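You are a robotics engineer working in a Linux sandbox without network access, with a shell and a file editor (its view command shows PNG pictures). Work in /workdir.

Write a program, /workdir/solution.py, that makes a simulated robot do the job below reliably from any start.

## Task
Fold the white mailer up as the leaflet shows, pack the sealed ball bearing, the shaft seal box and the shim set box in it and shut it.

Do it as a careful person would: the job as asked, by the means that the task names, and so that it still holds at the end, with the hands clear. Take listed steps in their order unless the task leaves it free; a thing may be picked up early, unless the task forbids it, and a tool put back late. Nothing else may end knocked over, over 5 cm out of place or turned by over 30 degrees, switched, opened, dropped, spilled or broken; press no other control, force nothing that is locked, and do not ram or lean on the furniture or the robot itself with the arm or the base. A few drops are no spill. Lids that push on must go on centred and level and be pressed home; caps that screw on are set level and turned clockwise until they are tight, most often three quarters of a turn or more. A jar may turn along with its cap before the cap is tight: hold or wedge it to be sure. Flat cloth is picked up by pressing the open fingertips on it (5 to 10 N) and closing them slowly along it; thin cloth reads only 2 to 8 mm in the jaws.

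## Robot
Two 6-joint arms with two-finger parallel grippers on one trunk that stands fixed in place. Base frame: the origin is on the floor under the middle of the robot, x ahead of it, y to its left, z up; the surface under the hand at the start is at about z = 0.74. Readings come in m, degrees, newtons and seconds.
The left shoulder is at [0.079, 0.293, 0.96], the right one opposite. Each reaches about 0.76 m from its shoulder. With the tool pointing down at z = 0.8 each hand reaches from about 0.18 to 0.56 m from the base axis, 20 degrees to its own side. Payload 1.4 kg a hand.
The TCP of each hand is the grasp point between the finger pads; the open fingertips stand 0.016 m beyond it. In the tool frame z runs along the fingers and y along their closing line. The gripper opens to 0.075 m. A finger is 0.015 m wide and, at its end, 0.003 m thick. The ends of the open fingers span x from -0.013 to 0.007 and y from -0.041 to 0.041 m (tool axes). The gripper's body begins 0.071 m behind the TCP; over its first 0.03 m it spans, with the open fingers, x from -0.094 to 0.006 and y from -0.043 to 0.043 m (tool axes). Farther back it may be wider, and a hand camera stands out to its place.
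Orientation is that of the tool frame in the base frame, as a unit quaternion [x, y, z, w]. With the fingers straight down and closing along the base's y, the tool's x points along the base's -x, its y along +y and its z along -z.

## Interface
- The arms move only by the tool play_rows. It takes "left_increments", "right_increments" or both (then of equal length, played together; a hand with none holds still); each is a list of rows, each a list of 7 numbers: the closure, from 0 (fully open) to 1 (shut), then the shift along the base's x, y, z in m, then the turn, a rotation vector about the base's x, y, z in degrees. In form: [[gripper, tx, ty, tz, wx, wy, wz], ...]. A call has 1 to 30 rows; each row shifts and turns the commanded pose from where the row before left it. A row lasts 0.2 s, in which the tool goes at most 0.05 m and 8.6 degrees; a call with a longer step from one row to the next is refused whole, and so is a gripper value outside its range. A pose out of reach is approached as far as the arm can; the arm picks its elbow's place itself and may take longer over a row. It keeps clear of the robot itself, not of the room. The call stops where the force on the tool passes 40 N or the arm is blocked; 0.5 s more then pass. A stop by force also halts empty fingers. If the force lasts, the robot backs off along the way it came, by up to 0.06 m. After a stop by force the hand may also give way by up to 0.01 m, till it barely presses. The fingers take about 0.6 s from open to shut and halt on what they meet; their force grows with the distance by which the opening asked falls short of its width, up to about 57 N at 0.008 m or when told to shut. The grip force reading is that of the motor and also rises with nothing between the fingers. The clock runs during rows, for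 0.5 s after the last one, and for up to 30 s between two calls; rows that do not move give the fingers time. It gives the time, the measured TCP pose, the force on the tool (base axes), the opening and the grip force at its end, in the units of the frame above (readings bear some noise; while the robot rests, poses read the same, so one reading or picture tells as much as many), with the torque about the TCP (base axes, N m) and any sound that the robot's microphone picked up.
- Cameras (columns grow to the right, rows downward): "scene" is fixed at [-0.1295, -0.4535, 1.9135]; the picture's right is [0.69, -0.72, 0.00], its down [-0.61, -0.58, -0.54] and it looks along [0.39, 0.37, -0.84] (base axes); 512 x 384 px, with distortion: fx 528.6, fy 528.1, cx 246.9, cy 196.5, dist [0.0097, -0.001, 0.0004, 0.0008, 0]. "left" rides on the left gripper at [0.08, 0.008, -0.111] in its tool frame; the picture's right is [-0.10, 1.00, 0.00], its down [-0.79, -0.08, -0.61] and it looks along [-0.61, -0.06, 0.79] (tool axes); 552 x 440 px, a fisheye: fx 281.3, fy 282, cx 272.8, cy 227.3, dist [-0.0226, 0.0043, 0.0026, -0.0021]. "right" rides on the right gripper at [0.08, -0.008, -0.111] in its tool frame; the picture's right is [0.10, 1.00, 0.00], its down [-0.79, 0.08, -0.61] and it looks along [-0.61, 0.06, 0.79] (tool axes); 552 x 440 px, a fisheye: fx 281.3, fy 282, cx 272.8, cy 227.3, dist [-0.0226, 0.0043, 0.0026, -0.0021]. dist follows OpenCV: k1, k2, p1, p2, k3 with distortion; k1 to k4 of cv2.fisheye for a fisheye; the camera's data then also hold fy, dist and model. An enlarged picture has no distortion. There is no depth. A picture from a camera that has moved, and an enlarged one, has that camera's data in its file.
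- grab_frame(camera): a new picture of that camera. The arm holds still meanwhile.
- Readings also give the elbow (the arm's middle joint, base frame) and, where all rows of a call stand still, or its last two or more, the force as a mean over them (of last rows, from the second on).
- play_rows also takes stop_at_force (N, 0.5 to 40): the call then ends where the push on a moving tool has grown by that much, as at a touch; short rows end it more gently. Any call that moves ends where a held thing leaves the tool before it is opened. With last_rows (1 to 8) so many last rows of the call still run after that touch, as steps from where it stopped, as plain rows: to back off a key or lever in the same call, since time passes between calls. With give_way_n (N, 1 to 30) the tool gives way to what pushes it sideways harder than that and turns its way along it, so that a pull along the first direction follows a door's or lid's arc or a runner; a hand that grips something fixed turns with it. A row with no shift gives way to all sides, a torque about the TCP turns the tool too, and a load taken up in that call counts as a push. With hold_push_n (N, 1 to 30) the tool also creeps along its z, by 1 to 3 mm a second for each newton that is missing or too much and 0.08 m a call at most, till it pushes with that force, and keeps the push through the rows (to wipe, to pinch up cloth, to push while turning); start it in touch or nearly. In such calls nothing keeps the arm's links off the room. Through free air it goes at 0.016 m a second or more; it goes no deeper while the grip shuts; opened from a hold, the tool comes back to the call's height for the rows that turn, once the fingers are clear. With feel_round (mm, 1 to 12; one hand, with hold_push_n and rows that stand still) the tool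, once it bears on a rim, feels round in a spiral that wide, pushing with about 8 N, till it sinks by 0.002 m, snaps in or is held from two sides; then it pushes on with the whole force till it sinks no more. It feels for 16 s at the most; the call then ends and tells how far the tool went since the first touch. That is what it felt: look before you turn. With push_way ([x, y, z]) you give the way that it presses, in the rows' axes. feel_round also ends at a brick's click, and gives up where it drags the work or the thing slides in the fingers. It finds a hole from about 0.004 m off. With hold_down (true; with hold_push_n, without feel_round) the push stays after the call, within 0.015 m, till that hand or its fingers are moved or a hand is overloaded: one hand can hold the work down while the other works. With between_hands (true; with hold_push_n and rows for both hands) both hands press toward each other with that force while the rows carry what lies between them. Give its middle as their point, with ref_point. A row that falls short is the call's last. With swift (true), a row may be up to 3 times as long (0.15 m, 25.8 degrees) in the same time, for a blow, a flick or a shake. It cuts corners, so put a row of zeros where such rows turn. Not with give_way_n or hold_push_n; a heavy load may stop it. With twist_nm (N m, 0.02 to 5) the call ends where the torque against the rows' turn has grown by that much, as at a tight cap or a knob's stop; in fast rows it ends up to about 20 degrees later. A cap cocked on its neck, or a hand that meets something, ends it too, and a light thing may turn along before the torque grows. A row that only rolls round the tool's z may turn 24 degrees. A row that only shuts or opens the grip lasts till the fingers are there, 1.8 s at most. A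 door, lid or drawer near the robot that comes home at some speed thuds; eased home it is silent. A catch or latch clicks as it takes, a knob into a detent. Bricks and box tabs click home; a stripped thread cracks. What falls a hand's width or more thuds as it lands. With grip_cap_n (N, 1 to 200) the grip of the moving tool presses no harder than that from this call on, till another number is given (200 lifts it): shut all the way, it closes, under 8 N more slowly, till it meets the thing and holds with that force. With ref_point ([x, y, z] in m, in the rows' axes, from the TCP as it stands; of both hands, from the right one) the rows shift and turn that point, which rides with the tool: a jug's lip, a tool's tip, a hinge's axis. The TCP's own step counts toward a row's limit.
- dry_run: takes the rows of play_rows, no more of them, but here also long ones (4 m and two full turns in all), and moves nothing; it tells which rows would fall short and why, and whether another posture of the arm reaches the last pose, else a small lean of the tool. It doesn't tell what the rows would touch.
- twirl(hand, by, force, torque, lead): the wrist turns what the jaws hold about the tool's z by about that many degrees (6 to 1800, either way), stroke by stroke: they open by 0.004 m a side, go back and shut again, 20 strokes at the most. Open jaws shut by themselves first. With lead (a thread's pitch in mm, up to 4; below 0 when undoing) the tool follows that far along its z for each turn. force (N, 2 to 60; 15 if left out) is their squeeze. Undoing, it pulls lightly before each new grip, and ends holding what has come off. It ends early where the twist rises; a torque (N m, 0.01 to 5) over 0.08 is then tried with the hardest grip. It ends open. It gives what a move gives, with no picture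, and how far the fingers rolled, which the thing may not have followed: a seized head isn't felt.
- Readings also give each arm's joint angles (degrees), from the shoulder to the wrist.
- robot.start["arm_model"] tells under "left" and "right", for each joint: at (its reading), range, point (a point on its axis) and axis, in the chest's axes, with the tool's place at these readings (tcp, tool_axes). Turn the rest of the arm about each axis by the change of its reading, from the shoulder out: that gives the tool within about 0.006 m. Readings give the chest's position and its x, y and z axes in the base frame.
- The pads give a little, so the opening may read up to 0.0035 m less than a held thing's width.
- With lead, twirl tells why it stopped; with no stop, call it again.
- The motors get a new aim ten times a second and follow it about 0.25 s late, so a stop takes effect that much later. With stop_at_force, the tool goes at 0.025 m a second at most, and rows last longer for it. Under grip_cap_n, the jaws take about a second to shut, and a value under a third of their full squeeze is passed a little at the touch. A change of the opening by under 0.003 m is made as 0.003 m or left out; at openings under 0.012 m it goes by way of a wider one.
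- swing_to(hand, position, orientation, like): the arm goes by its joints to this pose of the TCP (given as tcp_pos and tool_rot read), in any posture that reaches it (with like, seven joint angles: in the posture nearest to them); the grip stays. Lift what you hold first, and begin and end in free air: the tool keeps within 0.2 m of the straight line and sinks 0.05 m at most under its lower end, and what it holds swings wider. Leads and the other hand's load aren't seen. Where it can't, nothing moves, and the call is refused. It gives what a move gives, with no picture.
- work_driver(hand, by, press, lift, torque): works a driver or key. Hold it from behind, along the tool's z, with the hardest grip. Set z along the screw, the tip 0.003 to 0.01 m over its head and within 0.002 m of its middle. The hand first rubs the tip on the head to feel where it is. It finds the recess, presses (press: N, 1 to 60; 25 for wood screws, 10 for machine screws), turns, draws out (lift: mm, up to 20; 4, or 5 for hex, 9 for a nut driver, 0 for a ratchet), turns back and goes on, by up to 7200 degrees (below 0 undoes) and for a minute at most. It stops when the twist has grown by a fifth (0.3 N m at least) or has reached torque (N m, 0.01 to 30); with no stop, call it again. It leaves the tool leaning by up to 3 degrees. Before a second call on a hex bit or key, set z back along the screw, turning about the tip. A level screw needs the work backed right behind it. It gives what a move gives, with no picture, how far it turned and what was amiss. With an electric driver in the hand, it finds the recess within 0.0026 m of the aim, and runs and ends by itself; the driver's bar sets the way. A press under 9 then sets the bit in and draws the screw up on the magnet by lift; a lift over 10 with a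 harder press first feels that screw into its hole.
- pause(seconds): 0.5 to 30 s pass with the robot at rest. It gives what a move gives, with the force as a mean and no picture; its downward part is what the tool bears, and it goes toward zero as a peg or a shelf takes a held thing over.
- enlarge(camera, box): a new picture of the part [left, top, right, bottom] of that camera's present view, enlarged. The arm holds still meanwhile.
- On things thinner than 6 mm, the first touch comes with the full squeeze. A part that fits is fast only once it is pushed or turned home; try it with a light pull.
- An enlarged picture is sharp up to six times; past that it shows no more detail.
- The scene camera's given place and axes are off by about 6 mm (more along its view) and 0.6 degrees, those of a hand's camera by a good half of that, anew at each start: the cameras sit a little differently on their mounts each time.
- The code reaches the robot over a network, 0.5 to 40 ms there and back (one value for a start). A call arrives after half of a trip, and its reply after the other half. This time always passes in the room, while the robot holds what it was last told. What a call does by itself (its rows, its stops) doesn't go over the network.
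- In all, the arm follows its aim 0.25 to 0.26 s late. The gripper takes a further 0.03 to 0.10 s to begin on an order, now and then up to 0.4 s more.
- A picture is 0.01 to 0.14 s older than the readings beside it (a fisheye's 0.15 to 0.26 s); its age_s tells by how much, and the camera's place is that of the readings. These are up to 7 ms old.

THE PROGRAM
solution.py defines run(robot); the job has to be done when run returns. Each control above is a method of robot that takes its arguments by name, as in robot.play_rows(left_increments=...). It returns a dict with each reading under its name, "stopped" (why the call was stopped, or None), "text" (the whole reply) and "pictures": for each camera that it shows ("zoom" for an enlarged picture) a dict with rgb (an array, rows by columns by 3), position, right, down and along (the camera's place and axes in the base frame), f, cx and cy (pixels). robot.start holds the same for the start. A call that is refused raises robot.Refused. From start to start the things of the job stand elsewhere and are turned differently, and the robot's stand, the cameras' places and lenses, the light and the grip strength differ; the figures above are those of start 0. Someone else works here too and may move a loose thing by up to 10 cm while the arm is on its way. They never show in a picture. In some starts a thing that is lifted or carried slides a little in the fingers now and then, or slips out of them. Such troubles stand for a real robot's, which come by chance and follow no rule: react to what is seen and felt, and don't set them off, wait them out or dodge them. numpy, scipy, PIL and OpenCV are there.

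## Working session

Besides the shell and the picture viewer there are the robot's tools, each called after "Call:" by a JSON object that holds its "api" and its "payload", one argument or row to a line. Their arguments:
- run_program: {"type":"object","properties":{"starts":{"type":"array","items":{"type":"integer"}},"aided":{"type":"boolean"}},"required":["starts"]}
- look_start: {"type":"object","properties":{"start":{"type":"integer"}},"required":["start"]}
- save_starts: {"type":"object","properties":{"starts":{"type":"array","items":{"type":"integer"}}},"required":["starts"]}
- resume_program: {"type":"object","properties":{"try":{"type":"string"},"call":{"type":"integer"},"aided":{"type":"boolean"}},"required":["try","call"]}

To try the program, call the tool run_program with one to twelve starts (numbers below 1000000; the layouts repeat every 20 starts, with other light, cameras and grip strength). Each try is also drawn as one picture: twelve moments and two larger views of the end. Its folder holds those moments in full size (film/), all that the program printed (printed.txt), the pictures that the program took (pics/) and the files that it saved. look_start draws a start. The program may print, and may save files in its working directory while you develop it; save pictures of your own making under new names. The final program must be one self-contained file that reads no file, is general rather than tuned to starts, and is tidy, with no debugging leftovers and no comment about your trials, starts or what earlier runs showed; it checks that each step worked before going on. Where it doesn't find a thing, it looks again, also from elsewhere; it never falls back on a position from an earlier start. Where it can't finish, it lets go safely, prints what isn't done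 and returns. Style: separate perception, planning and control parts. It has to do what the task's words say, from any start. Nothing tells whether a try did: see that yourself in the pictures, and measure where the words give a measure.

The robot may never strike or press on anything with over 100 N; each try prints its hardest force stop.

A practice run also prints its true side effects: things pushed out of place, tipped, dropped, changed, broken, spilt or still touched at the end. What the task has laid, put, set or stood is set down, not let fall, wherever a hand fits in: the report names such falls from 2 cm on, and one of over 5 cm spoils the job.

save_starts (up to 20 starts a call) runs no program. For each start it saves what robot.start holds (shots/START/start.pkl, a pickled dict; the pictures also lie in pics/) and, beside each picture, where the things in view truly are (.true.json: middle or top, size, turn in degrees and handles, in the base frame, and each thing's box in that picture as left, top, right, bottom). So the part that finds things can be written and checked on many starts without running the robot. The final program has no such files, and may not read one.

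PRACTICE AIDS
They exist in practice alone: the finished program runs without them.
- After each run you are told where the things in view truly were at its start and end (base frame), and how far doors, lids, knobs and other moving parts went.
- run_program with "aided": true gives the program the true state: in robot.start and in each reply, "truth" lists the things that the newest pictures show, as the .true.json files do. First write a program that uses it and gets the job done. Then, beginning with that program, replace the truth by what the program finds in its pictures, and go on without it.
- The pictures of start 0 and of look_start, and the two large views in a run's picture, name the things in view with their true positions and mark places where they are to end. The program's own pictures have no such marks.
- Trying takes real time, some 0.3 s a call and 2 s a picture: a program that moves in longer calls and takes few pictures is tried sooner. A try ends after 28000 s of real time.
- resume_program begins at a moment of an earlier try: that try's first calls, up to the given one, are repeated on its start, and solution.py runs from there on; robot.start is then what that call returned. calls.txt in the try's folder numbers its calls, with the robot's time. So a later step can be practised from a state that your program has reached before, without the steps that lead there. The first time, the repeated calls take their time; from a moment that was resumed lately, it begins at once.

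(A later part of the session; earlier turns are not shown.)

```bash
cd /workdir && cat src/a_geometry.py src/b_sight.py
```

```text
"""Folds the white mailer, packs the three parts in it and shuts it.

The file has four parts: geometry, perception, planning and control.
Poses are 4 x 4 matrices in metres. Places on the mailer are in millimetres in its own frame:
the origin is under the middle of its floor, u runs toward the lid, v to the left and z up.
"""
import copy
import re
from collections import namedtuple
from functools import partial

import cv2
import numpy as np
from scipy.optimize import least_squares
from scipy.spatial.transform import Rotation

# ======================================================================================
# Geometry
# ======================================================================================

HANDS = ("left", "right")
OTHER = {"left": "right", "right": "left"}
SIGN = {"left": 1, "right": -1}
MM = 1e-3
TABLE = 0.74
TIP = (1, 0, 16)


def unit(v):
    v = np.asarray(v, float)
    return v / np.linalg.norm(v)


def exp_rot(vector):
    return cv2.Rodrigues(np.asarray(vector, float).reshape(3))[0]


def log_rot(rot):
    return Rotation.from_matrix(rot).as_rotvec()


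def rot_x(degrees):
    return exp_rot([np.radians(degrees), 0, 0])


def rot_y(degrees):
    return exp_rot([0, np.radians(degrees), 0])


def rot_z(degrees):
    return exp_rot([0, 0, np.radians(degrees)])


def sind(degrees):
    return np.sin(np.radians(degrees))


def cosd(degrees):
    return np.cos(np.radians(degrees))


def pose(rot=np.eye(3), place=(0, 0, 0)):
    out = np.eye(4)
    out[:3, :3], out[:3, 3] = rot, place
    return out


def inverse(p):
    return pose(p[:3, :3].T, -p[:3, :3].T @ p[:3, 3])


def apply(p, points):
    return np.asarray(points, float) @ p[:3, :3].T + p[:3, 3]


def blend(a, b, t):
    rot = exp_rot(t * log_rot(b[:3, :3] @ a[:3, :3].T)) @ a[:3, :3]
    return pose(rot, a[:3, 3] * (1 - t) + b[:3, 3] * t)


def apart(a, b):
    """The distance (m) and the angle (degrees) between two poses."""
    return np.linalg.norm(b[:3, 3] - a[:3, 3]), np.degrees(np.linalg.norm(log_rot(b[:3, :3] @ a[:3, :3].T)))


def nearest_rotation(matrix):
    u, _, vt = np.linalg.svd(matrix)
    return u @ vt


def heading(p):
    return np.degrees(np.arctan2(p[1, 0], p[0, 0]))


def spaced(start, end, step):
    """Evenly spaced values after start, up to and with end."""
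    return np.linspace(start, end, max(1, int(np.ceil(abs(end - start) / step))) + 1)[1:]


# ---- The arms

JOINTS = [0, 1, 3, 4, 5, 6]
STIFFNESS = np.array([75, 75, 75, 10, 10, 10.0])
FRICTION = np.radians([0.42, 0.6, 0.75, 0.95, 1.05, 0.75])
GEAR_FRICTION = np.radians([0.06, 0.1, 0.06, 0.2, 0.2, 0.2])
DROOP = np.radians([0, 0.026, 0.025, 0, 0, 0])
FLEX = np.radians([0.03, 0.03, 0.08, 1.0, 1.0, 0.8])
STRAIGHT_ELBOW = np.radians(25)


class Chain:
    """The kinematics of one arm."""

    def __init__(self, model, chest):
        self.home = np.radians(np.array(model["at"])[JOINTS])
        self.limits = np.radians(np.array(model["range"])[JOINTS])
        self.limits[2, 0] = max(self.limits[2, 0], STRAIGHT_ELBOW)
        self.points = np.array(model["point"])[JOINTS] + chest
        self.axes = np.array([unit(model["axis"][j]) for j in JOINTS])
        self.tool = pose(nearest_rotation(np.array(model["tool_axes"]).T), np.array(model["tcp"]) + chest)

    def links(self, q):
        """The tool's pose, and a point on each joint's axis with that axis."""
        rot, shift = np.eye(3), np.zeros(3)
        points, axes = np.empty((6, 3)), np.empty((6, 3))
        for j in range(6):
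            points[j], axes[j] = rot @ self.points[j] + shift, rot @ self.axes[j]
            rot = rot @ exp_rot(self.axes[j] * (q[j] - self.home[j]))
            shift = points[j] - rot @ self.points[j]
        return pose(rot, shift) @ self.tool, points, axes

    def forward(self, q):
        return self.links(q)[0]

    def jacobian(self, q):
        tool, points, axes = self.links(q)
        return tool, np.vstack([np.cross(axes, tool[:3, 3] - points).T, axes.T])

    def solve(self, goal, q):
        """The joint angles near q that come closest to the goal, and how far they miss it."""
        weight = np.array([1, 1, 1, 0.2, 0.2, 0.2])
        low, high = self.limits[:, 0] + 0.04, self.limits[:, 1] - 0.04
        for _ in range(40):
            tool, jac = self.jacobian(q)
            miss = np.r_[goal[:3, 3] - tool[:3, 3], log_rot(goal[:3, :3] @ tool[:3, :3].T)] * weight
            if np.linalg.norm(miss) < 3e-5:
                break
            jac = jac * weight[:, None]
            step = np.linalg.solve(jac.T @ jac + 1e-5 * np.eye(6), jac.T @ miss)
            held = ((q <= low) & (step < 0)) | ((q >= high) & (step > 0))
            if held.any():
                jac = jac * ~held
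                step = np.linalg.solve(jac.T @ jac + 1e-5 * np.eye(6), jac.T @ miss)
            q = np.clip(q + step * min(1, 0.4 / max(1e-9, abs(step).max())), low, high)
        return q, np.linalg.norm(miss)

    def torques(self, q, load):
        """The torques on the joints from the arm's weight, and those with which the tool exerts a load."""
        tool, points, axes = self.links(q)
        centres = np.array([points[0], (points[1] + points[2]) / 2, (points[2] + points[3]) / 2,
                            points[3], points[4], apply(tool, [-0.04, 0, -0.1])])
        masses = np.array([0, 1.5, 1.0, 0.45, 0.4, 0.7])
        outer = np.cumsum(masses[::-1])[::-1]
        lever = np.cumsum((centres * masses[:, None])[::-1], 0)[::-1] - outer[:, None] * points
        weight = 9.81 * (lever[:, 0] * axes[:, 1] - lever[:, 1] * axes[:, 0])
        return weight, np.cross(axes, tool[:3, 3] - points) @ load[:3] + axes @ load[3:]

    def sag(self, q, load=np.zeros(6)):
        """How far each joint bends beyond its reading."""
        weight, work = self.torques(q, load)
        return FLEX * (weight - work)


class Errors:
    """How an arm truly differs from its readings: at its joints, its foot, its tool and its camera (degrees, mm)."""

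    DOUBT = np.array([0.7, 0.7, 0.7, 2.5, 2.5, 2.5] + [10, 10, 5, 0.3, 1] + [1, 1, 2] + [2.5] * 3 + [0.35] * 3)

    def __init__(self, chain, x=0 * DOUBT):
        self.chain = chain
        self.joints = np.radians(x[:6])
        self.foot = pose(exp_rot(np.radians([*x[9:11], 0])), chain.points[0] + x[6:9] * MM) @ pose(place=-chain.points[0])
        self.tool = pose(place=x[11:14] * MM)
        self.camera = pose(exp_rot(np.radians(x[17:])), x[14:17] * MM)

    def true_pose(self, q, sag):
        return self.foot @ self.chain.forward(q + self.joints + sag) @ self.tool

    def joints_for(self, goal, near, sag):
        q, miss = self.chain.solve(inverse(self.foot) @ goal @ inverse(self.tool), near + self.joints + sag)
        return q - self.joints - sag, miss


def read_pose(reply, hand):
    return pose(Rotation.from_quat(reply[hand + "_tool_rot"]).as_matrix(), reply[hand + "_tcp_pos"])


def read_joints(reply, hand):
    return np.radians(np.array(reply[hand + "_joint angles"])[JOINTS])


# ---- The mailer: its panels as they lie in the flat blank (mm)

CARD = 2.6
Panel = namedtuple("Panel", "parent hinge axis outline")


def mirrored(outline):
    return [(u, -v) for u, v in outline][::-1]


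def make_panels():
    ear = [(64.6, 94.8), (122, 94.8), (120.1, 127.5), (106, 152.3), (69, 152.3), (64.6, 148.2)]
    wing = [(127.2, 86.8), (237.4, 86.8), (218.3, 140.7), (176.6, 140.7), (161.8, 132), (150.8, 124.2),
            (139.6, 114.2), (132.6, 105.2), (128.4, 96.2)]
    front = [(-61.5, 95), (-124.2, 95), (-124.2, 11.5), (-119, 10.2), (-115, 6.4), (-113.3, 0.5)]
    tuck = [(300.6, 60.6), (298.8, 69.2), (293.8, 76.6), (286.6, 81.2), (278.4, 82.7), (244, 82.7)]
    panels = {
        "floor": Panel(None, None, None, [(-61.5, -98.3), (61.5, -98.3), (61.5, 98.3), (-61.5, 98.3)]),
        "front wall": Panel("floor", (-61.5, 0), (0, 1), front + mirrored(front)),
        "back wall": Panel("floor", (61.5, 0), (0, -1), [(61.5, -95), (124.8, -95), (124.8, 95), (61.5, 95)]),
        "lid": Panel("back wall", (124.8, 0), (0, -1), [(124.8, -87.3), (244, -87.3), (244, 87.3), (124.8, 87.3)]),
        "tuck": Panel("lid", (244, 0), (0, -1), tuck + mirrored(tuck)),
    }
    for side, sign in SIGN.items():
        for name, parent, hinge, outline in (
                ("front ear", "front wall", 94.8, [(-u, v) for u, v in ear][::-1]),
                ("back ear", "back wall", 94.8, ear),
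                ("outer wall", "floor", 98.3,
                 [(-61.5, 98.3), (61.5, 98.3), (62.8, 104.5), (62.8, 161.4), (-62.8, 161.4), (-62.8, 104.5)]),
                ("wall top", side + " outer wall", 161.4, [(-58.6, 161.4), (58.6, 161.4), (58.5, 168), (-58.5, 168)]),
                ("inner wall", side + " wall top", 168, [(-58.5, 168), (58.5, 168), (55.8, 228.9), (-55.8, 228.9)]),
                ("lid wing", "lid", 86.8, wing)):
            panels[side + " " + name] = Panel(parent, (0, sign * hinge), (sign, 0),
                                              outline if sign > 0 else mirrored(outline))
    return panels


PANELS = make_panels()


def hinge_pose(name, angle):
    panel = PANELS[name]
    if panel.parent is None:
        return np.eye(4)
    rot = exp_rot(np.radians(angle) * np.array([*panel.axis, 0.0]))
    hinge = np.array([*panel.hinge, CARD / 2]) * MM
    return pose(rot, hinge - rot @ hinge)


def panel_pose(name, angles):
    """Takes points of the flat blank to where a panel carries them at these fold angles."""
    if name is None:
        return np.eye(4)
    return panel_pose(PANELS[name].parent, angles) @ hinge_pose(name, angles.get(name, 0))


# ---- The parts

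# A part: its hand, size (mm), the angle after which it looks the same, the squeeze (N) that it takes,
# whether the jaws stand across the box to pack it, and the v at which it is lowered and let go.
Part = namedtuple("Part", "name colour hand size symmetry squeeze across places")
PARTS = [Part("shim set box", "yellow", "right", (70, 40, 17), 180, 10, True, (-40, -40)),
         Part("shaft seal box", "purple", "right", (50, 50, 18), 90, 10, False, (14, -14)),
         Part("sealed ball bearing", "blue", "left", (55, 55, 20), 15, 25, False, (-49, -53))]


# ======================================================================================
# Perception
# ======================================================================================


def camera_pose(picture):
    return pose(nearest_rotation(np.column_stack([picture[k] for k in ("right", "down", "along")])), picture["position"])


def white_of(picture):
    """The colour that white card has in a camera."""
    low = picture["rgb"].min(2)
    return np.median(picture["rgb"][low >= np.percentile(low, 90)], 0).astype(np.float32)


def read_at(image, pixels):
    flat = pixels.reshape(len(pixels), -1, 2).astype(np.float32)
    return cv2.remap(image, flat, None, cv2.INTER_LINEAR).reshape(pixels.shape[:-1])


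class View:
    """A hand camera's picture, sorted into card, table and the brown of cut edges."""

    def __init__(self, picture, place, white):
        self.place = place
        self.focal = np.array([picture["f"], picture.get("fy", picture["f"])])
        self.centre = np.array([picture["cx"], picture["cy"]])
        self.fisheye = picture["dist"] if picture.get("model") == "fisheye" else None
        self.colour = cv2.GaussianBlur(picture["rgb"].astype(np.float32), (0, 0), 0.7) / white
        red, green, blue = self.colour.transpose(2, 0, 1)
        high, low = self.colour.max(2), self.colour.min(2)
        self.light = (red + blue) / 2
        self.table = ((green - red > 0.07 * (green + red) + 0.01) & (green > blue)).astype(np.float32)
        self.card = ((high - low < 0.14 * high) & (low > 0.42)).astype(np.float32) * (1 - self.table)
        self.brown = cv2.morphologyEx(np.maximum(red - blue, 0) * (red > green), cv2.MORPH_TOPHAT, np.ones((13, 13)))
        self.near_brown = cv2.dilate((self.brown > 0.09).astype(np.float32), np.ones((5, 5)))

    def placed(self, place):
        view = copy.copy(self)
        view.place = place
        return view

    def tinted(self, name):
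        """Where the picture has the colour of a part."""
        red, green, blue = self.colour.transpose(2, 0, 1) + 0.02
        return {"yellow": (green > 1.5 * blue) & (red > 1.05 * green) & (red < 1.7 * green),
                "purple": (red > 1.12 * green) & (blue > 1.12 * green) & (blue < 1.4 * red),
                "blue": (blue > 1.1 * green) & (blue > 1.12 * red)}[name].astype(np.uint8)

    def project(self, points):
        """The pixels of points in the base frame."""
        x = apply(inverse(self.place), points)
        if self.fisheye is None:
            return x[..., :2] / np.maximum(x[..., 2:], 1e-3) * self.focal + self.centre
        radius = np.linalg.norm(x[..., :2], axis=-1, keepdims=True) + 1e-12
        angle = np.minimum(np.arctan2(radius, x[..., 2:]), 1.5)
        bent = angle * np.polyval([*self.fisheye[::-1], 1], angle ** 2)
        return x[..., :2] / radius * bent * self.focal + self.centre

    def from_above(self, image, xs, ys, z):
        """An image laid out on a level plane, with a row for each x and a column for each y."""
        grid = np.stack([*np.meshgrid(xs, ys, indexing="ij"), np.full((len(xs), len(ys)), z)], -1)
        return cv2.remap(image, self.project(grid).astype(np.float32), None, cv2.INTER_LINEAR)


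class Outline:
    """Points along the edges of all panels, and which of them a camera sees."""

    NAMES = list(PANELS)
    CORNER = np.array([-140.0, -245.0])

    def __init__(self):
        self.labels = np.full((900, 980), 255, np.uint8)
        for index, panel in enumerate(PANELS.values()):
            cv2.fillPoly(self.labels, [((np.array(panel.outline) - self.CORNER)[:, ::-1] * 32).astype(np.int32)], index, shift=4)
        samples = [sample for index in range(len(PANELS)) for sample in self.along(index)]
        self.panel, self.point, self.normal, self.cut = map(np.array, zip(*samples))

    def label(self, uv):
        cells = np.clip(np.nan_to_num((uv - self.CORNER) * 2 + 0.5), 0, np.array(self.labels.shape) - 1).astype(int)
        return self.labels[cells[..., 0], cells[..., 1]]

    def along(self, index):
        name = self.NAMES[index]
        corners = np.array(PANELS[name].outline)
        joined = [i for i, other in enumerate(self.NAMES) if name == PANELS[other].parent or other == PANELS[name].parent]
        sense = np.sign(cv2.contourArea(corners.astype(np.float32), True))
        for a, b in zip(corners, np.roll(corners, -1, 0)):
            count, normal = int(np.linalg.norm(b - a) / 4), unit([b[1] - a[1], a[0] - b[0]]) * sense
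            for t in (np.arange(count) + 0.5) / count:
                u, v = point = a + t * (b - a)
                if abs(v) < 228 or not 17 < abs(u) < 47:
                    yield index, np.r_[point, CARD / 2] * MM, np.r_[normal, 0], self.label(point + normal) not in joined

    def poses(self, frame, angles):
        found = {None: frame}
< truncated lines 364-375 >
....minimum(nearest, t), nearest)
        return nearest

    def seen(self, view, frame, angles):
        """The visible cut edges and rims against the table, with their pixels and the way out of the panel."""
        poses, eye = self.poses(frame, angles), view.place[:3, 3]
        rots = poses[self.panel, :3, :3]
        middle = np.einsum("nij,nj->ni", rots, self.point) + poses[self.panel, :3, 3]
        normal, up = np.einsum("nij,nj->ni", rots, self.normal), rots[:, :, 2]
        rays = middle - eye
        pixel = np.linalg.norm(rays, axis=1) / view.focal[0]
        rays /= np.linalg.norm(rays, axis=1, keepdims=True)
        side = np.cross(rays, np.cross(normal, up))
        length = np.linalg.norm(side, axis=1)
        side *= (np.sign((side * normal).sum(1)) / (length + 1e-9))[:, None]
        cut = self.cut & ((rays * normal).sum(1) < 0) & (CARD * MM * abs((side * up).sum(1)) > 1.3 * pixel)
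        rise = np.where(cut, 0, -np.sign((rays * up).sum(1)) * CARD / 2 * MM)
        place, out = middle + rise[:, None] * up, np.maximum(3.5 * pixel, 3 * MM)[:, None] * side
        inside, outside, face = np.split(self.depth(poses, eye, np.vstack([place - out, place + out, middle + MM * normal])), 3)
        rim = np.isinf(outside) & (abs(inside - 1) < 0.08) & ((side * normal).sum(1) > 0.25)
        pixels = view.project(place)
        keep = np.where(cut, face > 0.99, rim) & (length > 0.35)
        keep &= ((pixels > 5) & (pixels < np.array(view.light.shape[::-1]) - 6)).all(1)
        along = view.project(place + MM * np.cross(normal, up)) - pixels
        way = along[:, ::-1] * [1, -1] / (np.linalg.norm(along, axis=1, keepdims=True) + 1e-9)
        way *= np.sign(((view.project(place + out) - pixels) * way).sum(1))[:, None]
        local = self.point + rise[:, None] * [0, 0, 1]
        return Edges(*(part[keep] for part in (self.panel, local, cut, pixels, way)))


Edges = namedtuple("Edges", "panel point cut pixels way")
Fit = namedtuple("Fit", "frame angles views spread matched")
OUTLINE = Outline()


def match(view, edges, reach):
    """How far (pixels) along its way the picture has each edge, and whether it has it at all."""
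    steps = np.arange(-reach - 3, reach + 3.1, 0.5)
    pixels = edges.pixels[:, None] + edges.way[:, None] * steps[:, None]
    beside = 1.5 * edges.way[:, None, ::-1] * [1, -1]
    light, card, table = (read_at(image, pixels) for image in (view.light, view.card, view.table))
    brown = sum(read_at(view.brown, pixels + k * beside) for k in (-1, 0, 1)) / 3
    rims = (light[:, 4:-8] - light[:, 8:-4]) * (card[:, :-12] > 0.5) * (table[:, 12:] > 0.5)
    cuts = (brown[:, 4:-8] + brown[:, 6:-6] + brown[:, 8:-4]) / 2
    answer, steps = np.where(edges.cut[:, None], cuts, rims), steps[6:-6]
    best = np.argmax(answer * (1 - 0.5 * abs(steps) / reach), 1)
    near = abs(steps - steps[best, None]) <= 2.5
    peak = (answer * near).max(1)
    weight = np.maximum(answer - 0.6 * peak[:, None], 0) * near + 1e-12
    return weight @ steps / weight.sum(1), (peak > 0.09) & (abs(steps[best]) < reach)


def agreement(view, frame, angles):
    """For each panel, the number of its edge points that the picture bears out, less those that it denies."""
    edges = OUTLINE.seen(view, frame, angles)
    if not len(edges.panel):
        return np.zeros(len(PANELS))
    inside, outside = edges.pixels - 3 * edges.way, edges.pixels + 3 * edges.way
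    rims = read_at(view.card, inside) * read_at(view.table, outside) - read_at(view.table, inside)
    brown = read_at(view.near_brown, edges.pixels)
    cuts = brown - 0.7 * (1 - brown) * (read_at(view.card, edges.pixels) + read_at(view.table, edges.pixels))
    return np.bincount(edges.panel, np.where(edges.cut, cuts, rims), len(PANELS))


def fit(views, frame, angles, doubts, loose=(20, 6), slack=(1.5, 0.3), reaches=(14, 9, 5, 3, 2)):
    """Fits the mailer's pose and fold angles to pictures.

    doubts says by how many degrees some angles may be off; loose, how far (mm, degrees) the mailer may have slid;
    slack, how far each camera may be from its known place."""
    names = list(doubts)
    prior = 1 / np.r_[loose[0], loose, list(doubts.values()), np.tile(np.repeat(slack, 3), len(views))] ** 2

    def state(x, index=None):
        own = np.zeros(6) if index is None else x[3 + len(names):].reshape(-1, 6)[index]
        return (frame @ pose(rot_z(x[2]), [*x[:2] * MM, 0]) @ pose(exp_rot(np.radians(own[3:])), own[:3] * MM),
                {**angles, **{name: angles.get(name, 0) + change for name, change in zip(names, x[3:])}})

    def offsets(x, index, edges):
        poses = OUTLINE.poses(*state(x, index))[edges.panel]
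        places = np.einsum("nij,nj->ni", poses[:, :3, :3], edges.point) + poses[:, :3, 3]
        return ((views[index].project(places) - edges.pixels) * edges.way).sum(1)

    x, information, matched = np.zeros(len(prior)), np.diag(prior), 0
    for reach in reaches:
        parts = []
        for index, view in enumerate(views):
            edges = OUTLINE.seen(view, *state(x, index))
            if len(edges.panel) >= 10:
                slopes = [offsets(x + 0.01 * step, index, edges) / 0.01 for step in np.eye(len(x))]
                parts.append((*match(view, edges, reach), np.column_stack(slopes)))
        if not parts:
            break
        shift, found, slopes = map(np.concatenate, zip(*parts))
        move = np.zeros(len(x))
        for width in (1, 0.5, 0.25, 0.25):
            weight = 0.3 * found / (1 + ((slopes @ move - shift) / (width * reach)) ** 2) ** 2
            information = slopes.T @ (slopes * weight[:, None]) + np.diag(prior)
            move = np.linalg.solve(information, slopes.T @ (weight * shift) - prior * x)
        x, matched = x + move, int((found & (abs(slopes @ move - shift) < 1)).sum())
    frame_found, angles_found = state(x)
    aligned = [view.placed(frame_found @ inverse(state(x, index)[0]) @ view.place) for index, view in enumerate(views)]
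    return Fit(frame_found, angles_found, aligned, np.sqrt(np.diag(np.linalg.inv(information))), matched)


def carried_by(name):
    """Which panels move when this one folds."""
    def hangs(other):
        return other is not None and (other == name or hangs(PANELS[other].parent))
    return np.array([hangs(other) for other in PANELS])


def support(found, changes, panels=slice(None)):
    """The number of edge points that speak for some panels, with some fold angles changed."""
    return sum(agreement(view, found.frame, {**found.angles, **changes})[panels].sum() for view in found.views)


def merit(found):
    """The share of the edges in view that the pictures bear out."""
    return support(found, {}) / (1 + sum(len(OUTLINE.seen(view, found.frame, found.angles).panel) for view in found.views))


def read_mailer(views, frame, angles, expect):
    """Fits the mailer from the angles that a step should have left, and checks each of these against all others."""
    sprung = [name for name, angle in angles.items() if angle not in (0, 90)]
    doubts = {**dict.fromkeys(sprung, 3), **dict.fromkeys(expect, 8)}
    found = fit(views, frame, {**angles, **expect}, doubts)
    if support(found, angles) > support(found, {}) + 20:
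        found = fit(views, frame, angles, doubts)
    for name, angle in expect.items():
        choices = [found.angles[name], *range(min(angle - 40, -15), max(angle + 40, 15), 3)]
        scores = [support(found, {name: choice}, carried_by(name)) for choice in choices]
        if max(scores) > scores[0] + 0.2 * abs(scores[0]) + 5:
            found = fit(views, found.frame, {**found.angles, name: choices[np.argmax(scores)]}, doubts)
    return found


def find_blank(view):
    """The pose of the flat blank that agrees best with a picture."""
    cell = 4
    xs, ys = np.arange(-200, 1000, cell) * MM, np.arange(-750, 750, cell) * MM
    ground = view.from_above(view.card - view.table, xs, ys, TABLE)
    span = np.arange(-330, 331, cell)
    grid, best = np.stack(np.meshgrid(span, span, indexing="ij"), -1), (-1, None)
    for yaw in range(-90, 91, 3):
        shape = (OUTLINE.label(grid @ rot_z(yaw)[:2, :2]) < 255).astype(np.float32)
        shape = cv2.morphologyEx(shape, cv2.MORPH_CLOSE, np.ones((3, 3)))
        pattern = 2.5 * shape - 1.5 * cv2.dilate(shape, np.ones((13, 13)))
        scores = cv2.matchTemplate(ground, pattern.astype(np.float32), cv2.TM_CCORR) / abs(pattern).sum()
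        row, column = np.unravel_index(scores.argmax(), scores.shape)
        if scores.max() > best[0]:
            best = scores.max(), pose(rot_z(yaw), [xs[row] + 330 * MM, ys[column] + 330 * MM, TABLE])
    return best[1]


def find_mailer(views, frame, angles):
    """The pose, up to 12 cm from this one, at which the partly folded mailer covers card and is ringed by table."""
    poses, shifts = OUTLINE.poses(frame, angles), np.arange(-120, 121, 8) * MM
    shifts = np.stack([*np.meshgrid(shifts, shifts), np.zeros((len(shifts),) * 2)], -1).reshape(-1, 1, 3)
    edge = np.einsum("nij,nj->ni", poses[OUTLINE.panel, :3, :3], OUTLINE.point - 8 * MM * OUTLINE.normal) + poses[OUTLINE.panel, :3, 3]
    ground = apply(frame, np.mgrid[-200:400:12, -300:301:12, :1].reshape(3, -1).T * MM)
    yaws, scores = np.arange(-36, 37, 4), 0
    for view in views:
        hidden = np.isfinite(OUTLINE.depth(poses, view.place[:3, 3], ground)).reshape(50, -1).astype(np.uint8)
        ring = ground[(cv2.dilate(hidden, np.ones((5, 5))) > hidden).ravel()]
        for points, image in ((edge[::4], view.card - view.table), (ring, view.table - view.card)):
            turned = [apply(frame @ pose(rot_z(yaw)) @ inverse(frame), points) for yaw in yaws]
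            scores = scores + np.array([read_at(image, view.project(part + shifts)).mean(1) for part in turned])
    yaw, shift = np.unravel_index(scores.argmax(), scores.shape)
    return pose(place=shifts[shift, 0]) @ frame @ pose(rot_z(yaws[yaw]))


PLOT = 5
GROUND = np.moveaxis(np.mgrid[100:800:PLOT, -650:650:PLOT], 0, -1)


def bare_table(views):
    """The plots of the ground that at least two pictures show as table."""
    return sum(view.from_above(view.table, GROUND[:, 0, 0] * MM, GROUND[0, :, 1] * MM, TABLE) for view in views) > 1.5


CELL = 1.5
XS, YS = np.arange(100, 800, CELL) * MM, np.arange(-650, 650, CELL) * MM


def find_carton(view, part, floor):
    """The pose of a small carton and how well (up to 1) its outline fits. What its foot and its top share is its plan."""
    mask = view.tinted(part.colour)
    cv2.drawContours(mask, cv2.findContours(mask, cv2.RETR_EXTERNAL, cv2.CHAIN_APPROX_SIMPLE)[0], -1, 1, -1)
    plan = np.minimum(*(view.from_above(mask.astype(np.float32), XS, YS, floor + z * MM) for z in (0, part.size[2])))
    best = None, 0
    for outline in cv2.findContours((plan > 0.5).astype(np.uint8), cv2.RETR_EXTERNAL, cv2.CHAIN_APPROX_SIMPLE)[0]:
        (column, row), sides, angle = cv2.minAreaRect(outline)
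        ratios = (np.sort(sides)[::-1] * CELL + 0.1) / part.size[:2]
        score = np.minimum(ratios, 1 / ratios).prod() * cv2.contourArea(outline) / max(np.prod(sides), 1)
        if score > best[1]:
            place = XS[0] + row * CELL * MM, YS[0] + column * CELL * MM, floor
            best = pose(rot_z(90 * (sides[0] > sides[1]) - angle), place), score
    return best


def find_bearing(view, part, floor):
    """The pose of the bearing and how much (up to 1) of its blue seal shows as a ring."""
    plan = view.from_above(view.tinted(part.colour).astype(np.float32), XS, YS, floor + part.size[2] * MM)
    span = np.arange(-27, 28) * CELL
    radius = np.hypot(*np.meshgrid(span, span))
    ring, rest = abs(radius - 21.5) < 2, (radius < 13) | (abs(radius - 35) < 5)
    scores = cv2.filter2D(plan, -1, (ring / ring.sum() - 2 * rest / rest.sum()).astype(np.float32))
    row, column = np.unravel_index(cv2.GaussianBlur(scores, (0, 0), 1).argmax(), scores.shape)
    return pose(place=[XS[row], YS[column], floor]), scores[row, column]


def find_part(view, part, floor=TABLE):
    return (find_bearing if part.colour == "blue" else find_carton)(view, part, floor)


def find_tip(view, near):
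    """The pixel of a dark fingertip's apex against an even, lighter ground, or None."""
    left, top = np.round(near).astype(int) - [16, 16]
    patch = cv2.resize(view.colour[top:top + 36, left:left + 33, 1], None, fx=4, fy=4, interpolation=cv2.INTER_CUBIC)
    ground, finger = np.percentile(patch[:24], 20), np.percentile(patch, 2)
    labels = cv2.connectedComponents((patch < (ground + finger) / 2).astype(np.uint8))[1]
    if ground < 1.5 * finger or not labels[-1].any():
        return None
    rows, columns = np.nonzero(labels == np.bincount(labels[-1][labels[-1] > 0]).argmax())
    apex = np.array([columns[rows < rows.min() + 12].mean(), rows.min() - 0.5])
    above = patch[max(rows.min() - 24, 0):max(rows.min() - 8, 1), max(int(apex[0]) - 24, 0):int(apex[0]) + 24]
    slim = np.ptp(columns[rows < rows.min() + 24]) < 48
    return (apex - 1.5) / 4 + [left, top] if slim and rows.min() > 8 and abs(above / ground - 1).max() < 0.25 else None


# A picture from a hand: the arm's joints and their sag, and the view placed in the tool's frame.
Shot = namedtuple("Shot", "hand q sag lens")
APEXES = np.array([(7, -39.3, 16), (7, 39.3, 16)]) * MM


def find_tips(lenses):
    """The pixels of both open fingertips, from several pictures of one camera."""
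    found = [[find_tip(lens, near) for lens in lenses] for near in lenses[0].project(APEXES)]
    return np.array([np.median([tip for tip in tips if tip is not None] or [[np.nan] * 2], 0) for tips in found])


def calibrate(chains, sightings, frame):
    """The errors of both arms and the blank's pose that explain shots of the blank, and how far these scatter."""
    lenses = {hand: [shot.lens for shot, _ in sightings if shot.hand == hand] for hand in HANDS}
    tips = {hand: find_tips(lenses[hand]) for hand in HANDS}

    def state(x):
        errors = {hand: Errors(chains[hand], part * Errors.DOUBT) for hand, part in zip(HANDS, np.split(x[3:], 2))}
        return errors, pose(rot_z(heading(frame) + 5 * x[2]), [*frame[:2, 3] + 30 * MM * x[:2], TABLE])

    def misses(x):
        errors, place = state(x)
        found = [x]
        for shot, blank in sightings:
            felt = errors[shot.hand].true_pose(shot.q, shot.sag)
            seen = place @ inverse(shot.lens.place @ errors[shot.hand].camera @ blank)
            found += [apply(felt - seen, np.array(TIP) * MM) / MM, log_rot(felt[:3, :3] @ seen[:3, :3].T) / np.radians(0.2)]
        for hand in HANDS:
            lens = lenses[hand][-1]
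            found.append(np.nan_to_num(lens.placed(lens.place @ errors[hand].camera).project(APEXES) - tips[hand]).ravel() / 0.6)
        return np.concatenate(found)

    first = least_squares(misses, np.zeros(3 + 2 * len(Errors.DOUBT)), max_nfev=6)
    best = least_squares(misses, first.x, loss="soft_l1", f_scale=2, max_nfev=6)
    return *state(best.x), np.sqrt(np.mean(best.fun[len(best.x):] ** 2))
```

```bash
cd /workdir && cat src/c_plan.py
```

```text
# ======================================================================================
# Planning
# ======================================================================================

OPEN = 75.0
DOWN = np.diag([-1.0, 1.0, -1.0])
MIRROR = np.diag([1.0, -1.0, 1.0, 1.0])
RIM = 65.7
U, V, Z = np.eye(3)

# One leg of a path: the pose, jaw opening (mm) and load (N, N m) to end with (None: as they are),
# the longest step (mm), the least number of rows, and whether to go by the joints.
Way = namedtuple("Way", "pose gap load step rows free", defaults=(None, None, None, 25, 1, False))
NO_LOAD = np.zeros(6)


def tool(yaw=0, out=0, lean=0):
    """The right hand pointing down, turned by yaw, with its wrist out to its side and leaning toward the robot."""
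    return rot_y(-lean) @ rot_x(out) @ rot_z(yaw) @ DOWN


def spot(panel, angles, u, v, z=CARD / 2):
    """Where a point of the flat blank is at these fold angles (mm)."""
    return apply(panel_pose(panel, angles), np.array([u, v, z]) * MM) / MM


def crease_moment(length, angle):
    """What it takes to bend a crease of that length (mm) by an angle from its rest, in N m."""
    return 1.2 * length * MM * np.clip(angle / 7, -1, 1)


def ramp(x, *pairs):
    return np.interp(x, *zip(*pairs))


def behind(rot, gap, inward):
    """The lower corner of the face of the open finger that pushes along inward."""
    return 7, -np.sign(rot[:, 1] @ inward) * gap / 2, 16


def foremost(rot, way):
    """The part of the shut fingertips that leads along a way."""
    x, y, _ = np.clip(12 * (way @ rot), -1, 1)
    return 1 + 6 * x, CARD * y, 16


class Station:
    """Paths on the mailer. They are written for the right hand and mirrored for the left."""

    def __init__(self, frame, hand):
        self.frame = frame
        self.flip = MIRROR if hand == "left" else np.eye(4)

    def pose(self, rot, place, point=TIP, carrier=np.eye(4)):
        """The pose that has a point of the tool at a place, perhaps on a panel that carries it."""
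        local = pose(rot, (np.array(place, float) - rot @ np.array(point, float)) * MM)
        return self.frame @ self.flip @ carrier @ local @ self.flip

    def way(self, rot, place, point=TIP, carrier=np.eye(4), push=None, at=None, twist=(0, 0, 0), **options):
        """A leg to that pose. The tool pushes (N) at its point, or at another place, and twists (N m)."""
        goal = self.pose(rot, place, point, carrier)
        if push is not None:
            frame = self.frame @ self.flip
            force = frame[:3, :3] @ np.array(push, float)
            where = apply(carrier, np.array(place) * MM) if at is None else np.array(at) * MM
            torque = frame[:3, :3] @ np.array(twist, float) * np.linalg.det(self.flip)
            options["load"] = np.r_[force, np.cross(apply(frame, where) - goal[:3, 3], force) + torque]
        return Way(goal, **options)

    # ---- Holding the card down

    def hold(self, u, v, rot, force, brace=0 * Z, z=CARD):
        """The way above a place, and the ways to press on it, braced against what the other hand will do."""
        place, point = np.array([u, v, z]), foremost(rot, -Z)
        return (self.way(rot, place + 12 * Z, point, gap=0),
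                [self.way(rot, place, point, step=5), self.way(rot, place, point, push=-force * Z, rows=3),
                 self.way(rot, place, point, push=brace - force * Z, rows=2)])

    # ---- Prying a flat panel up by the friction of a fingertip on its edge, then swinging it from behind

    def pry(self, rot, gap, edge, inward, crease, top, squeeze):
        """The way beside the edge, the ways to bear on it, the ways up along edge(angle), and the ways off."""
        point, flat = behind(rot, gap, inward), edge(0) * [1, 1, 0]
        bear = [self.way(rot, flat - 5 * inward - 5 * Z, point, step=4),
                self.way(rot, flat + 12 * inward - 4 * Z, point, rows=4),
                self.way(rot, flat + 14 * inward - Z, point, rows=4),
                self.way(rot, flat - 3 * Z, point, rows=4, push=squeeze * inward),
                self.way(rot, flat + Z, point, rows=4, push=squeeze * inward)]
        rise = []
        for angle in spaced(0, top, top / 10):
            across = unit(edge(angle + 1) - edge(angle))
            lift = crease_moment(crease, angle) * np.radians(1) / (np.linalg.norm(edge(angle + 1) - edge(angle)) * MM)
            rise.append(self.way(rot, edge(angle), point, push=lift * across + squeeze * (across[2] * inward - across @ inward * Z)))
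        off = [self.way(rot, edge(0.55 * top), point, push=2 * inward, rows=3),
               self.way(rot, edge(0.55 * top) - 14 * inward, point, load=NO_LOAD, rows=2)]
        return self.way(rot, flat - 5 * inward + 8 * Z, point, gap=gap), bear, rise, off

    def swing(self, rot, gap, hinge, inward, width, angle, effort=0, **options):
        """A finger behind a panel: the edge lies on the finger's face, from upright on its tip lies on the panel."""
        along, across = sind(angle) * Z - cosd(angle) * inward, cosd(angle) * Z + sind(angle) * inward
        place = np.array([*hinge, CARD / 2]) + width * along - CARD / 2 * across
        place += ramp(angle, (75, 10), (95, 0)) * unit(0.17 * inward - Z) - ramp(angle, (75, 0), (95, 13)) * along
        push = effort / (width * MM) * across + ramp(angle, (40, 2), (75, 0)) * inward
        return self.way(rot, place, behind(rot, gap, inward), gap=gap, **({"push": push} if effort else {}), **options)

    def wing_lift(self):
        rot, hinge, width = tool(0, 10, 20), (190, -86.8), 53.9

        def edge(angle):
            return spot("right lid wing", {"right lid wing": angle}, 190, -86.8 - width, 0)

        def way(angle, effort=0, more=0, **options):
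            return self.swing(rot, 56, hinge, V, width + more, angle, effort * crease_moment(110, angle), **options)

        under = [way(13, more=9, step=6), way(17, step=6)]
        away = [way(75, load=NO_LOAD, rows=2), way(45, step=15), way(35, more=25)]
        return self.pry(rot, 56, edge, V, 110, 42, 6), under, [way(a, 1) for a in spaced(17, 105, 7.5)], away

    def front_start(self, v=-60, press=24):
        """One fingertip stands on the floor behind the crease, the other nips the edge, and the hand rolls over the first."""
        def way(lean, span, z, press=0, effort=0, **options):
            rot, turn = tool(90, 8, lean), effort * crease_moment(190, 3 - lean)
            return self.way(rot, [-54, v, z], behind(rot, span, -U), twist=turn * V,
                            push=turn / 0.063 * (cosd(lean) * Z - sind(lean) * U) - press * Z, **options)

        stand = [way(4, OPEN, CARD, step=4), way(3, OPEN, CARD, press, rows=6)]
        nip = [way(3, 70, CARD, press, gap=0, rows=5), Way(rows=3)]
        roll = [way(lean, 69, CARD, press, 1) for lean in spaced(3, -43, 3.5)]
        off = [way(-22, 69, CARD, 15, rows=6), way(-22, OPEN, CARD, 6, gap=OPEN, rows=3), way(-22, OPEN, 20, load=NO_LOAD)]
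        return way(4, OPEN, 12, gap=OPEN), stand, nip, roll, off

    def front_lift(self, start):
        hinge, width = (-61.5, -70), 62.7

        def way(angle, effort=0, more=0, **options):
            rot, gap = tool(90, ramp(angle, (15, 8), (100, 35)), 10), ramp(angle, (50, 56), (110, 36))
            return self.swing(rot, gap, hinge, U, width + more, angle, effort * crease_moment(190, angle), **options)

        first = max(15, start - 9)
        under = [way(first - 3, more=9, step=6), way(first, step=6)]
        away = [way(a, (a - 75) / 80) for a in spaced(152, 80, 9)] + [way(70, load=NO_LOAD, rows=2), way(70, more=30)]
        return under, [way(a, 1) for a in spaced(first, 152, 6.6)], away

    # ---- The back wall, carried by the lid's wing with the lid folding back

    def on_wing(self, back, lid, wing, depth=17, effort=0, **options):
        wall, top = effort * crease_moment(190, back), effort * crease_moment(175, lid)
        carrier = panel_pose("right lid wing", {"back wall": back, "lid": lid, "right lid wing": wing})
        return self.way(rot_z(4) @ tool(0, 90), [170, -86.8 - depth, CARD / 2], carrier=carrier,
                        push=(cosd(back) * Z - sind(back) * U) * (wall - top) / 0.063, twist=-top * V,
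                        at=[61.5 + 63 * cosd(back), -60, 63 * sind(back)], **options)

    def back_fold(self, angles):
        wall, lid, wing = (angles[name] for name in ("back wall", "lid", "right lid wing"))

        def way(angle):
            fade, bend = ramp(angle, (wall, 1), (wall + 45, 0)), ramp([angle, wall], (40, 0), (75, -32), (152, -108))
            return self.on_wing(angle, bend[0] + fade * (lid - bend[1]), 35 + fade * (wing - 35), effort=1, step=15)

        reach = [self.on_wing(wall, lid, wing + 8, 85, gap=24), self.on_wing(wall, lid, wing + 3, 58), self.on_wing(wall, lid, wing, step=8)]
        back = [self.on_wing(152 - 66 * t, -108 + 52 * t, 35, effort=1 - t, step=15) for t in spaced(0, 1, 0.1)]
        away = [Way(load=NO_LOAD, rows=2), Way(gap=34, rows=3), self.on_wing(86, -56, 35, 85, step=15)]
        return reach, [way(angle) for angle in spaced(wall, 152, 5)], back + away

    # ---- An ear pinched and twisted, far enough to spring back to a right angle

    def on_ear(self, wall, wall_angle, angle, back=0, turn=0, tilt=0, effort=0, **options):
        sign, ear = -1 if wall == "front" else 1, f"right {wall} ear"
        rot = np.array([[0, 0, -sign], [-sign, 0, 0], [0, 1, 0]]) @ rot_y(0 if wall == "front" else -35)
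        return self.way(rot_x(turn) @ rot_y(-tilt) @ rot, [sign * (61.5 + 42), -94.8 - 34, CARD / 2 - tilt / 8],
                        (1, 0, 16 + back), panel_pose(ear, {wall + " wall": wall_angle, ear: angle}),
                        push=0 * Z, twist=-sign * effort * crease_moment(57, angle) * Z, **options)

    def ear_twist(self, wall, wall_angle, start):
        """A front ear is met turned, to spare the wrist's range; a back ear tilted, to pass the lid's wing."""
        first, tilt = (max(start, 18), 0) if wall == "front" else (start, 20)

        def way(angle, back=0, **options):
            return self.on_ear(wall, wall_angle + tilt * ramp(angle, (start, 0.4), (50, 0)), angle, back, **options)

        reach = [self.on_ear(wall, wall_angle, start, back, start - first, tilt, gap=26, step=10) for back in (38, 0)]
        return (reach, way(first, gap=0, rows=4), [way(a, effort=1) for a in spaced(first, 152, 6.4)],
                [way(a, effort=(a - 86) / 66) for a in spaced(152, 86, 6.4)] + [Way(gap=24, rows=2), way(86, 45, step=15)])

    def steady(self, wall_angle, ear_angle):
        """A back ear pinched and drawn down: it stands the back wall upright against the weight of the lid."""
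        reach = [self.on_ear("back", wall_angle, ear_angle, back, gap=26, step=10) for back in (38, 0)]
        draw = [self.on_ear("back", angle, ear_angle) for angle in spaced(wall_angle, 89, 3)]
        return reach, [Way(gap=0, rows=4), *draw, Way(rows=2)], [Way(gap=24, rows=3), self.on_ear("back", 87, ear_angle, 45, step=15)]

    # ---- A side wall rolled in: one finger turns the inner wall over, the other comes to back the outer wall

    def side_roll(self):
        def bent(outer, turn):
            top = ramp(turn - outer, (0, 0), (100, 80), (160, 90))
            return {"right outer wall": outer, "right wall top": top, "right inner wall": turn - outer - top}

        def edge(turn):
            return spot("right inner wall", bent(0.35 * turn, turn), 0, -228.9, 0)

        def way(turn, **options):
            angles = bent(ramp(turn, (25, 8), (115, 88), (150, 90)), turn)
            depth = ramp(turn, (65, 40), (110, 49), (135, 49), (180, 44), (245, 55), (270, 52))
            tip = spot("right inner wall", angles, -8, -168 - depth, 0)
            if turn < 65:
                tip = spot("right inner wall", angles, -8, -228.9, 0) + 21 * (cosd(65) * V - sind(65) * Z)
            out = ramp(turn, (150, 45), (180, 40), (215, 15), (248, -5), (270, 0))
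            span = (tip[1] + 99.6) / cosd(out) + 55 * sind(max(0, -out))
            gap = ramp(turn, (70, 0), (135, 74), (168, 74), (180, min(74, span)))
            across = np.array([0, sind(turn), cosd(turn)])
            push = ramp(turn, (25, 1), (115, 1.3), (135, 3)) * across if turn < 180 else -3 * Z
            return self.way(tool(0, out, 8), tip, (1, gap / 2, 16), gap=gap, push=push, **options)

        low = tool(0, 45, 8)
        under = [self.way(low, [-8, -250, 24], gap=0), self.way(low, [-8, -236, 9], step=8), self.way(low, [-8, -219, 9], step=8)]
        return (self.pry(tool(0, 10, 8), 56, edge, V, 180, 75, 5), under, [way(t) for t in spaced(20, 167, 7)],
                [way(t) for t in spaced(167, 240, 7)], [way(t) for t in spaced(240, 270, 4)])

    def side_lock(self, squeeze):
        """The jaws hold the double wall shut and stroke it downward, so that its tabs drop into their slots."""
        def way(z, **options):
            return self.way(tool(0, 0, 8), [-8, -95, z], **options)

        return ([Way(load=NO_LOAD, gap=22, rows=2), way(24, step=6), Way(rows=2)], [Way(gap=0), Way(rows=7)],
                [way(21, push=-1.4 * squeeze * Z, rows=4), way(11, push=-1.4 * squeeze * Z, rows=5)])

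    def side_press(self):
        """The way out of the box, the way above the double wall, and the ways to press its top home."""
        def way(z, **options):
            return self.way(tool(90), [0, -93, z], **options)

        return ([Way(load=NO_LOAD, rows=2), Way(gap=28, rows=2), self.way(tool(0, 0, 8), [-8, -95, 85])], way(78, gap=0),
                [way(67, step=4), way(66, push=-21 * Z, rows=5), Way(rows=2)])

    # ---- The lid's wings and its tuck, each pinched and twisted

    def wing_twist(self, angles, start, first, last):
        """The tool meets the wing at the first angle that its wrist allows, and turns it on to the last."""
        first, rest = max(start, first), max(0.58 * last, first)

        def way(angle, depth=20, turn=0, effort=0, **options):
            carrier = panel_pose("right lid wing", {**angles, "right lid wing": angle})
            return self.way(rot_x(-turn) @ rot_z(-20) @ tool(0, 90), [192 - depth / 3, -86.8 - depth, CARD / 2 - turn / 5],
                            carrier=carrier, push=0 * Z, twist=-effort * crease_moment(110, 90) * carrier[:3, 0], **options)

        return ([way(start, depth, first - start, gap=36, step=12) for depth in (70, 20)], way(first, gap=0, rows=5),
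                [way(a, effort=1) for a in spaced(first, last, 6.4)],
                [way(a, effort=(a - rest) / (last - rest)) for a in spaced(last, rest, 6.4)] + [Way(gap=26, rows=2), way(rest, 70, step=15)])

    def tuck_twist(self, angles):
        """An open finger draws the lid up by the tuck's edge, till the tuck stands between the jaws."""
        wall, start = angles["back wall"], angles["back wall"] + angles["lid"]

        def at(slope, angle, reach):
            return spot("tuck", {"back wall": wall, "lid": slope - wall, "tuck": angle}, 244 + reach, -20)

        def draw(slope, beyond=-3, **options):
            rot, down = tool(90, 35, 4), sind(4) * U - cosd(4) * Z
            place = at(slope, angles["tuck"], 56.6) + beyond * U + ramp(slope, (27, 17), (42, 24), (75, 38)) * down
            return self.way(rot, place, behind(rot, OPEN, -U), gap=OPEN, **options)

        def twist(slope, angle, bend=0, lift=0, reach=18, **options):
            across, turn = cosd(slope) * Z - sind(slope) * U, bend * crease_moment(165, 90)
            return self.way(tool(90, 35, slope + angle - 90), at(slope, angle, reach), at=at(slope, angle, 0), twist=-turn * V,
                            push=(lift * crease_moment(175, 90) - turn) / 0.119 * across, **options)

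        slopes = spaced(start, max(78, start + 5), 4)
        return (draw(start, 12), [draw(a, push=1.3 * (cosd(a) * Z - sind(a) * U) - 1.5 * U) for a in slopes],
                twist(74, 24, gap=0, rows=8),
                [twist(ramp(a, (24, 74), (116, 54)), a, 1) for a in spaced(24, 116, 7)] + [Way(rows=7)]
                + [twist(54 + 52 * t, 116 - 54 * t, 1 - t, t) for t in spaced(0, 1, 0.1)] + [Way(rows=10)],
                [twist(a, 62) for a in spaced(106, 82, 6)] + [Way(gap=40, rows=3), twist(82, 62, reach=80)])

    # ---- The lid shut by the open jaws: the far finger draws it over, the near one bends the tuck in

    def on_lid(self, slope, reach, lean, gap=OPEN, off=0 * Z, push=0 * Z, **options):
        """The far fingertip on the lid, that far (mm) from the tuck's crease, and near the hand that holds the box."""
        rot, place = tool(90, 30, lean), spot("lid", {"back wall": 90, "lid": slope - 90}, 244 - reach, 40, 0)
        return self.way(rot, place + off, behind(rot, gap, -U), gap=gap, push=push, **options)

    def astride(self, slope, angle, reach, off=0, **options):
        """The near fingertip on the tuck as well."""
        angles = {"back wall": 90, "lid": slope - 90, "tuck": angle}
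        span = spot("lid", angles, 244 - reach, 0, 0) - spot("tuck", angles, 244 + ramp(angle, (90, 38), (130, 34)), 0, -off)
        return self.on_lid(slope, reach, np.degrees(np.arctan2(span[2], span[0])), np.linalg.norm(span), **options)

    def lid_tuck(self, start, rest):
        """The way behind the lid, the ways that bend the tuck, those that put it in behind the front wall, and the last push."""
        def draw(slope, beyond=0):
            return self.on_lid(slope, ramp(slope, (85, 0), (100, 14)), ramp(slope, (75, 0), (115, -18)),
                               off=beyond * U - ramp(slope, (85, 17), (100, 0)) * Z, push=ramp(slope, (start, 0), (115, -1.2)) * U)

        def bend(angle):
            return self.astride(115, angle, ramp(angle, (rest, 14), (128, 40)),
                                push=ramp(angle, (rest, -1), (90, 1), (128, 1.5)) * U - ramp(angle, (rest, 0), (128, 6)) * Z)

        def lower(slope):
            return self.astride(slope, 128, 40, push=ramp(slope, (115, 1.5), (128, -0.5), (136, 0)) * U - ramp(slope, (130, 6), (140, 4)) * Z)

        return (draw(start, 14),
                [*map(draw, spaced(start, 115, 4)), self.astride(115, rest, 14, 9, push=-U, rows=4),
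                 *map(bend, [*spaced(rest, 128, 6), 128, 128]), *map(lower, spaced(115, 136, 3.5))],
                [*map(lower, spaced(136, 163, 3.4)),
                 *(self.on_lid(slope, 40, lean, gap, push=-4.5 * Z) for slope, gap, lean in ((164, 38, 26), (165, 44, 15), (167, 52, 7), (169, OPEN, 2))),
                 *(self.on_lid(slope, 40, -2, push=-5 * Z) for slope in spaced(169, 180, 2.8))],
                [self.on_lid(180, 40, -2, push=-14 * Z, rows=4)])

    # ---- The parts

    def set_down(self, part, grasp, lean):
        """The ways past the lid and over the box's wall, those down to its floor and along it, and the way out."""
        rot = tool(0, 0, lean) if part.across else tool(90, lean)
        taken = self.flip @ inverse(self.frame) @ grasp @ self.flip
        lowered, slid = part.places

        def way(v, z, u=2, rot=rot, **options):
            return self.way(rot, [u, v, z + GRIP_HEIGHT], **options)

        return ([way(-215, CARRY, -10, taken[:3, :3]), way(-205, CARRY, -10), way(-155, RIM + 16), way(lowered, RIM + 16), Way(rows=2)],
                [way(lowered, 14, step=14), way(lowered, 7, step=3), way(slid, 7, step=3), way(slid, CARD + 1, step=2), Way(rows=2)],
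                way(slid, RIM + 20, step=14))


GRIP_HEIGHT = 6
CARRY = 28


def raised(p, height):
    return pose(place=height * MM * Z) @ p


def grasps(part, place):
    """The poses in which the jaws can take a part, each with its lean."""
    for turn in np.arange(0, 360, part.symmetry):
        for lean in (10, 18, 26):
            rot = rot_z(heading(place) + turn) @ tool(0, 0, lean)
            yield pose(rot, place[:3, 3] + GRIP_HEIGHT * MM * Z - rot @ np.array(TIP) * MM), lean


def aside(lean, place):
    """The ways that carry a part to a place on the table and set it down there, and the way up from it."""
    rot = tool(0, 0, lean)
    down = pose(rot, place + GRIP_HEIGHT * MM * Z - rot @ np.array(TIP) * MM)
    return [Way(raised(down, CARRY)), Way(rows=2)], [Way(raised(down, 8), step=8), Way(raised(down, 1), step=2), Way(rows=2)], Way(raised(down, 55))


def patch(frame, *bounds):
    """The plots of the ground that lie in a rectangle of a frame: u from and to, v from and to."""
    uv = (GROUND - frame[:2, 3] / MM) @ frame[:2, :2]
    return ((uv > bounds[::2]) & (uv < bounds[1::2])).all(-1)


def under_blank(frame, margin=0):
    plots = (OUTLINE.label((GROUND - frame[:2, 3] / MM) @ frame[:2, :2]) < 255).astype(np.uint8)
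    return cv2.dilate(plots, np.ones((1 + 2 * round(margin / PLOT),) * 2)) > 0


def under_part(part, place, margin):
    length, width = np.array(part.size[:2]) / 2 + margin
    return patch(place, -length, length, -width, width)


def first_place(table):
    """Where the blank lies while its back wall is folded: in front of the robot, and short of what stands behind it."""
    ahead = GROUND[:, 0, 0]
    blocked = (table[:, abs(GROUND[0, :, 1]) < 110].mean(1) < 0.6) & (ahead > 560)
    return pose(place=[np.clip(ahead[blocked].min(initial=1000) - 312, 285, 325) * MM, 0, TABLE])


SECOND_PLACE = pose(place=[0.372, 0, TABLE])


def swept(start, place):
    """The plots that the blank passes on its way to a place."""
    return np.any([under_blank(blend(start, place, t)) for t in np.linspace(0, 1, 16)], 0)


def wing_work(place):
    """The plots that the right hand needs at the lid's wing."""
    return patch(place, 160, 270, -215, 0)


def tray_work(place):
    """The plots that the blank and the hands need while the tray is folded, and that lie under its lid."""
    return under_blank(place) | patch(place, -30, 60, -275, 275) | patch(place, -125, 300, -178, 178)


def free_place(part, near, shoulder, needed, table, others):
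    """Where a part is best set aside, lying lengthwise: within reach, clear of the work, of the table's edges and of others."""
    def share(plots, length, width):
        return cv2.blur(plots.astype(np.float32), (round(width / PLOT) | 1, round(length / PLOT) | 1))

    length, width = np.array(part.size[:2]) + 24
    far = np.maximum(0, np.linalg.norm(GROUND - shoulder[:2] / MM, axis=-1) - 505) + np.maximum(0, 305 - GROUND[..., 0])
    cost = (3000 * share(needed | ~table, length, width) + 6000 * share(others, length, 105) + 300 * share(~table, 150, 150)
            + 5 * far + 0.15 * np.linalg.norm(GROUND - near[:2] / MM, axis=-1))
    return np.r_[GROUND.reshape(-1, 2)[cost.argmin()] * MM, TABLE]


def crowding(grasp, others):
    """How much of the room for the open fingers is taken."""
    return sum((patch(pose(rot_z(heading(grasp)), grasp[:3, 3]), -22, 14, side - 14, side + 14) & others).sum() for side in (-42, 42))


def slide(hand, frames, u, v, rot, force):
    """The ways of a fingertip that presses on the blank and takes it through these frames."""
    ways = [Station(frame, hand).hold(u, v, rot, force)[1][1]._replace(rows=1) for frame in frames]
    for before, way in zip(ways, ways[1:]):
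        way.load[:3] += 0.55 * force * unit(way.pose[:3, 3] - before.pose[:3, 3] + 1e-6 * Z)
    return ways[1:] + [ways[-1]._replace(rows=3)]


# Where the right hand stands over the mailer to look at it.
VANTAGE = tool(20, 0, 0), (-25, -135, 170)
LID_VANTAGE = tool(75, 15, 15), (70, -170, 200)
SHUT_VANTAGE = tool(85, 32, 5), (-15, -150, 190)

# Where the right hand stands (turn, place in mm) to see the blank and learn its arm's errors.
SURVEY = [(tool(0, 0, 6), (310, -125, 980)), (tool(10, 10, 25), (480, -130, 880)), (tool(0, 50, 0), (420, -150, 860)),
          (tool(-45, 5, 0), (370, -130, 850)), (tool(25, 10, 8), (370, -220, 830)), (tool(90, 35, 10), (370, -110, 850)),
          (tool(90, 5, -5), (290, -160, 830)), (tool(30, 0, -10), (340, -130, 880))]

# Where it stands to search the table.
SEARCH = [(tool(0, 5, 15), (430, -250, 930)), (tool(10, 10, 30), (520, -190, 940)), (tool(0, 5, 0), (310, -270, 930)),
          (tool(0, 0, 10), (400, -120, 960)), (tool(-20, 20, 20), (480, -330, 900))]
```

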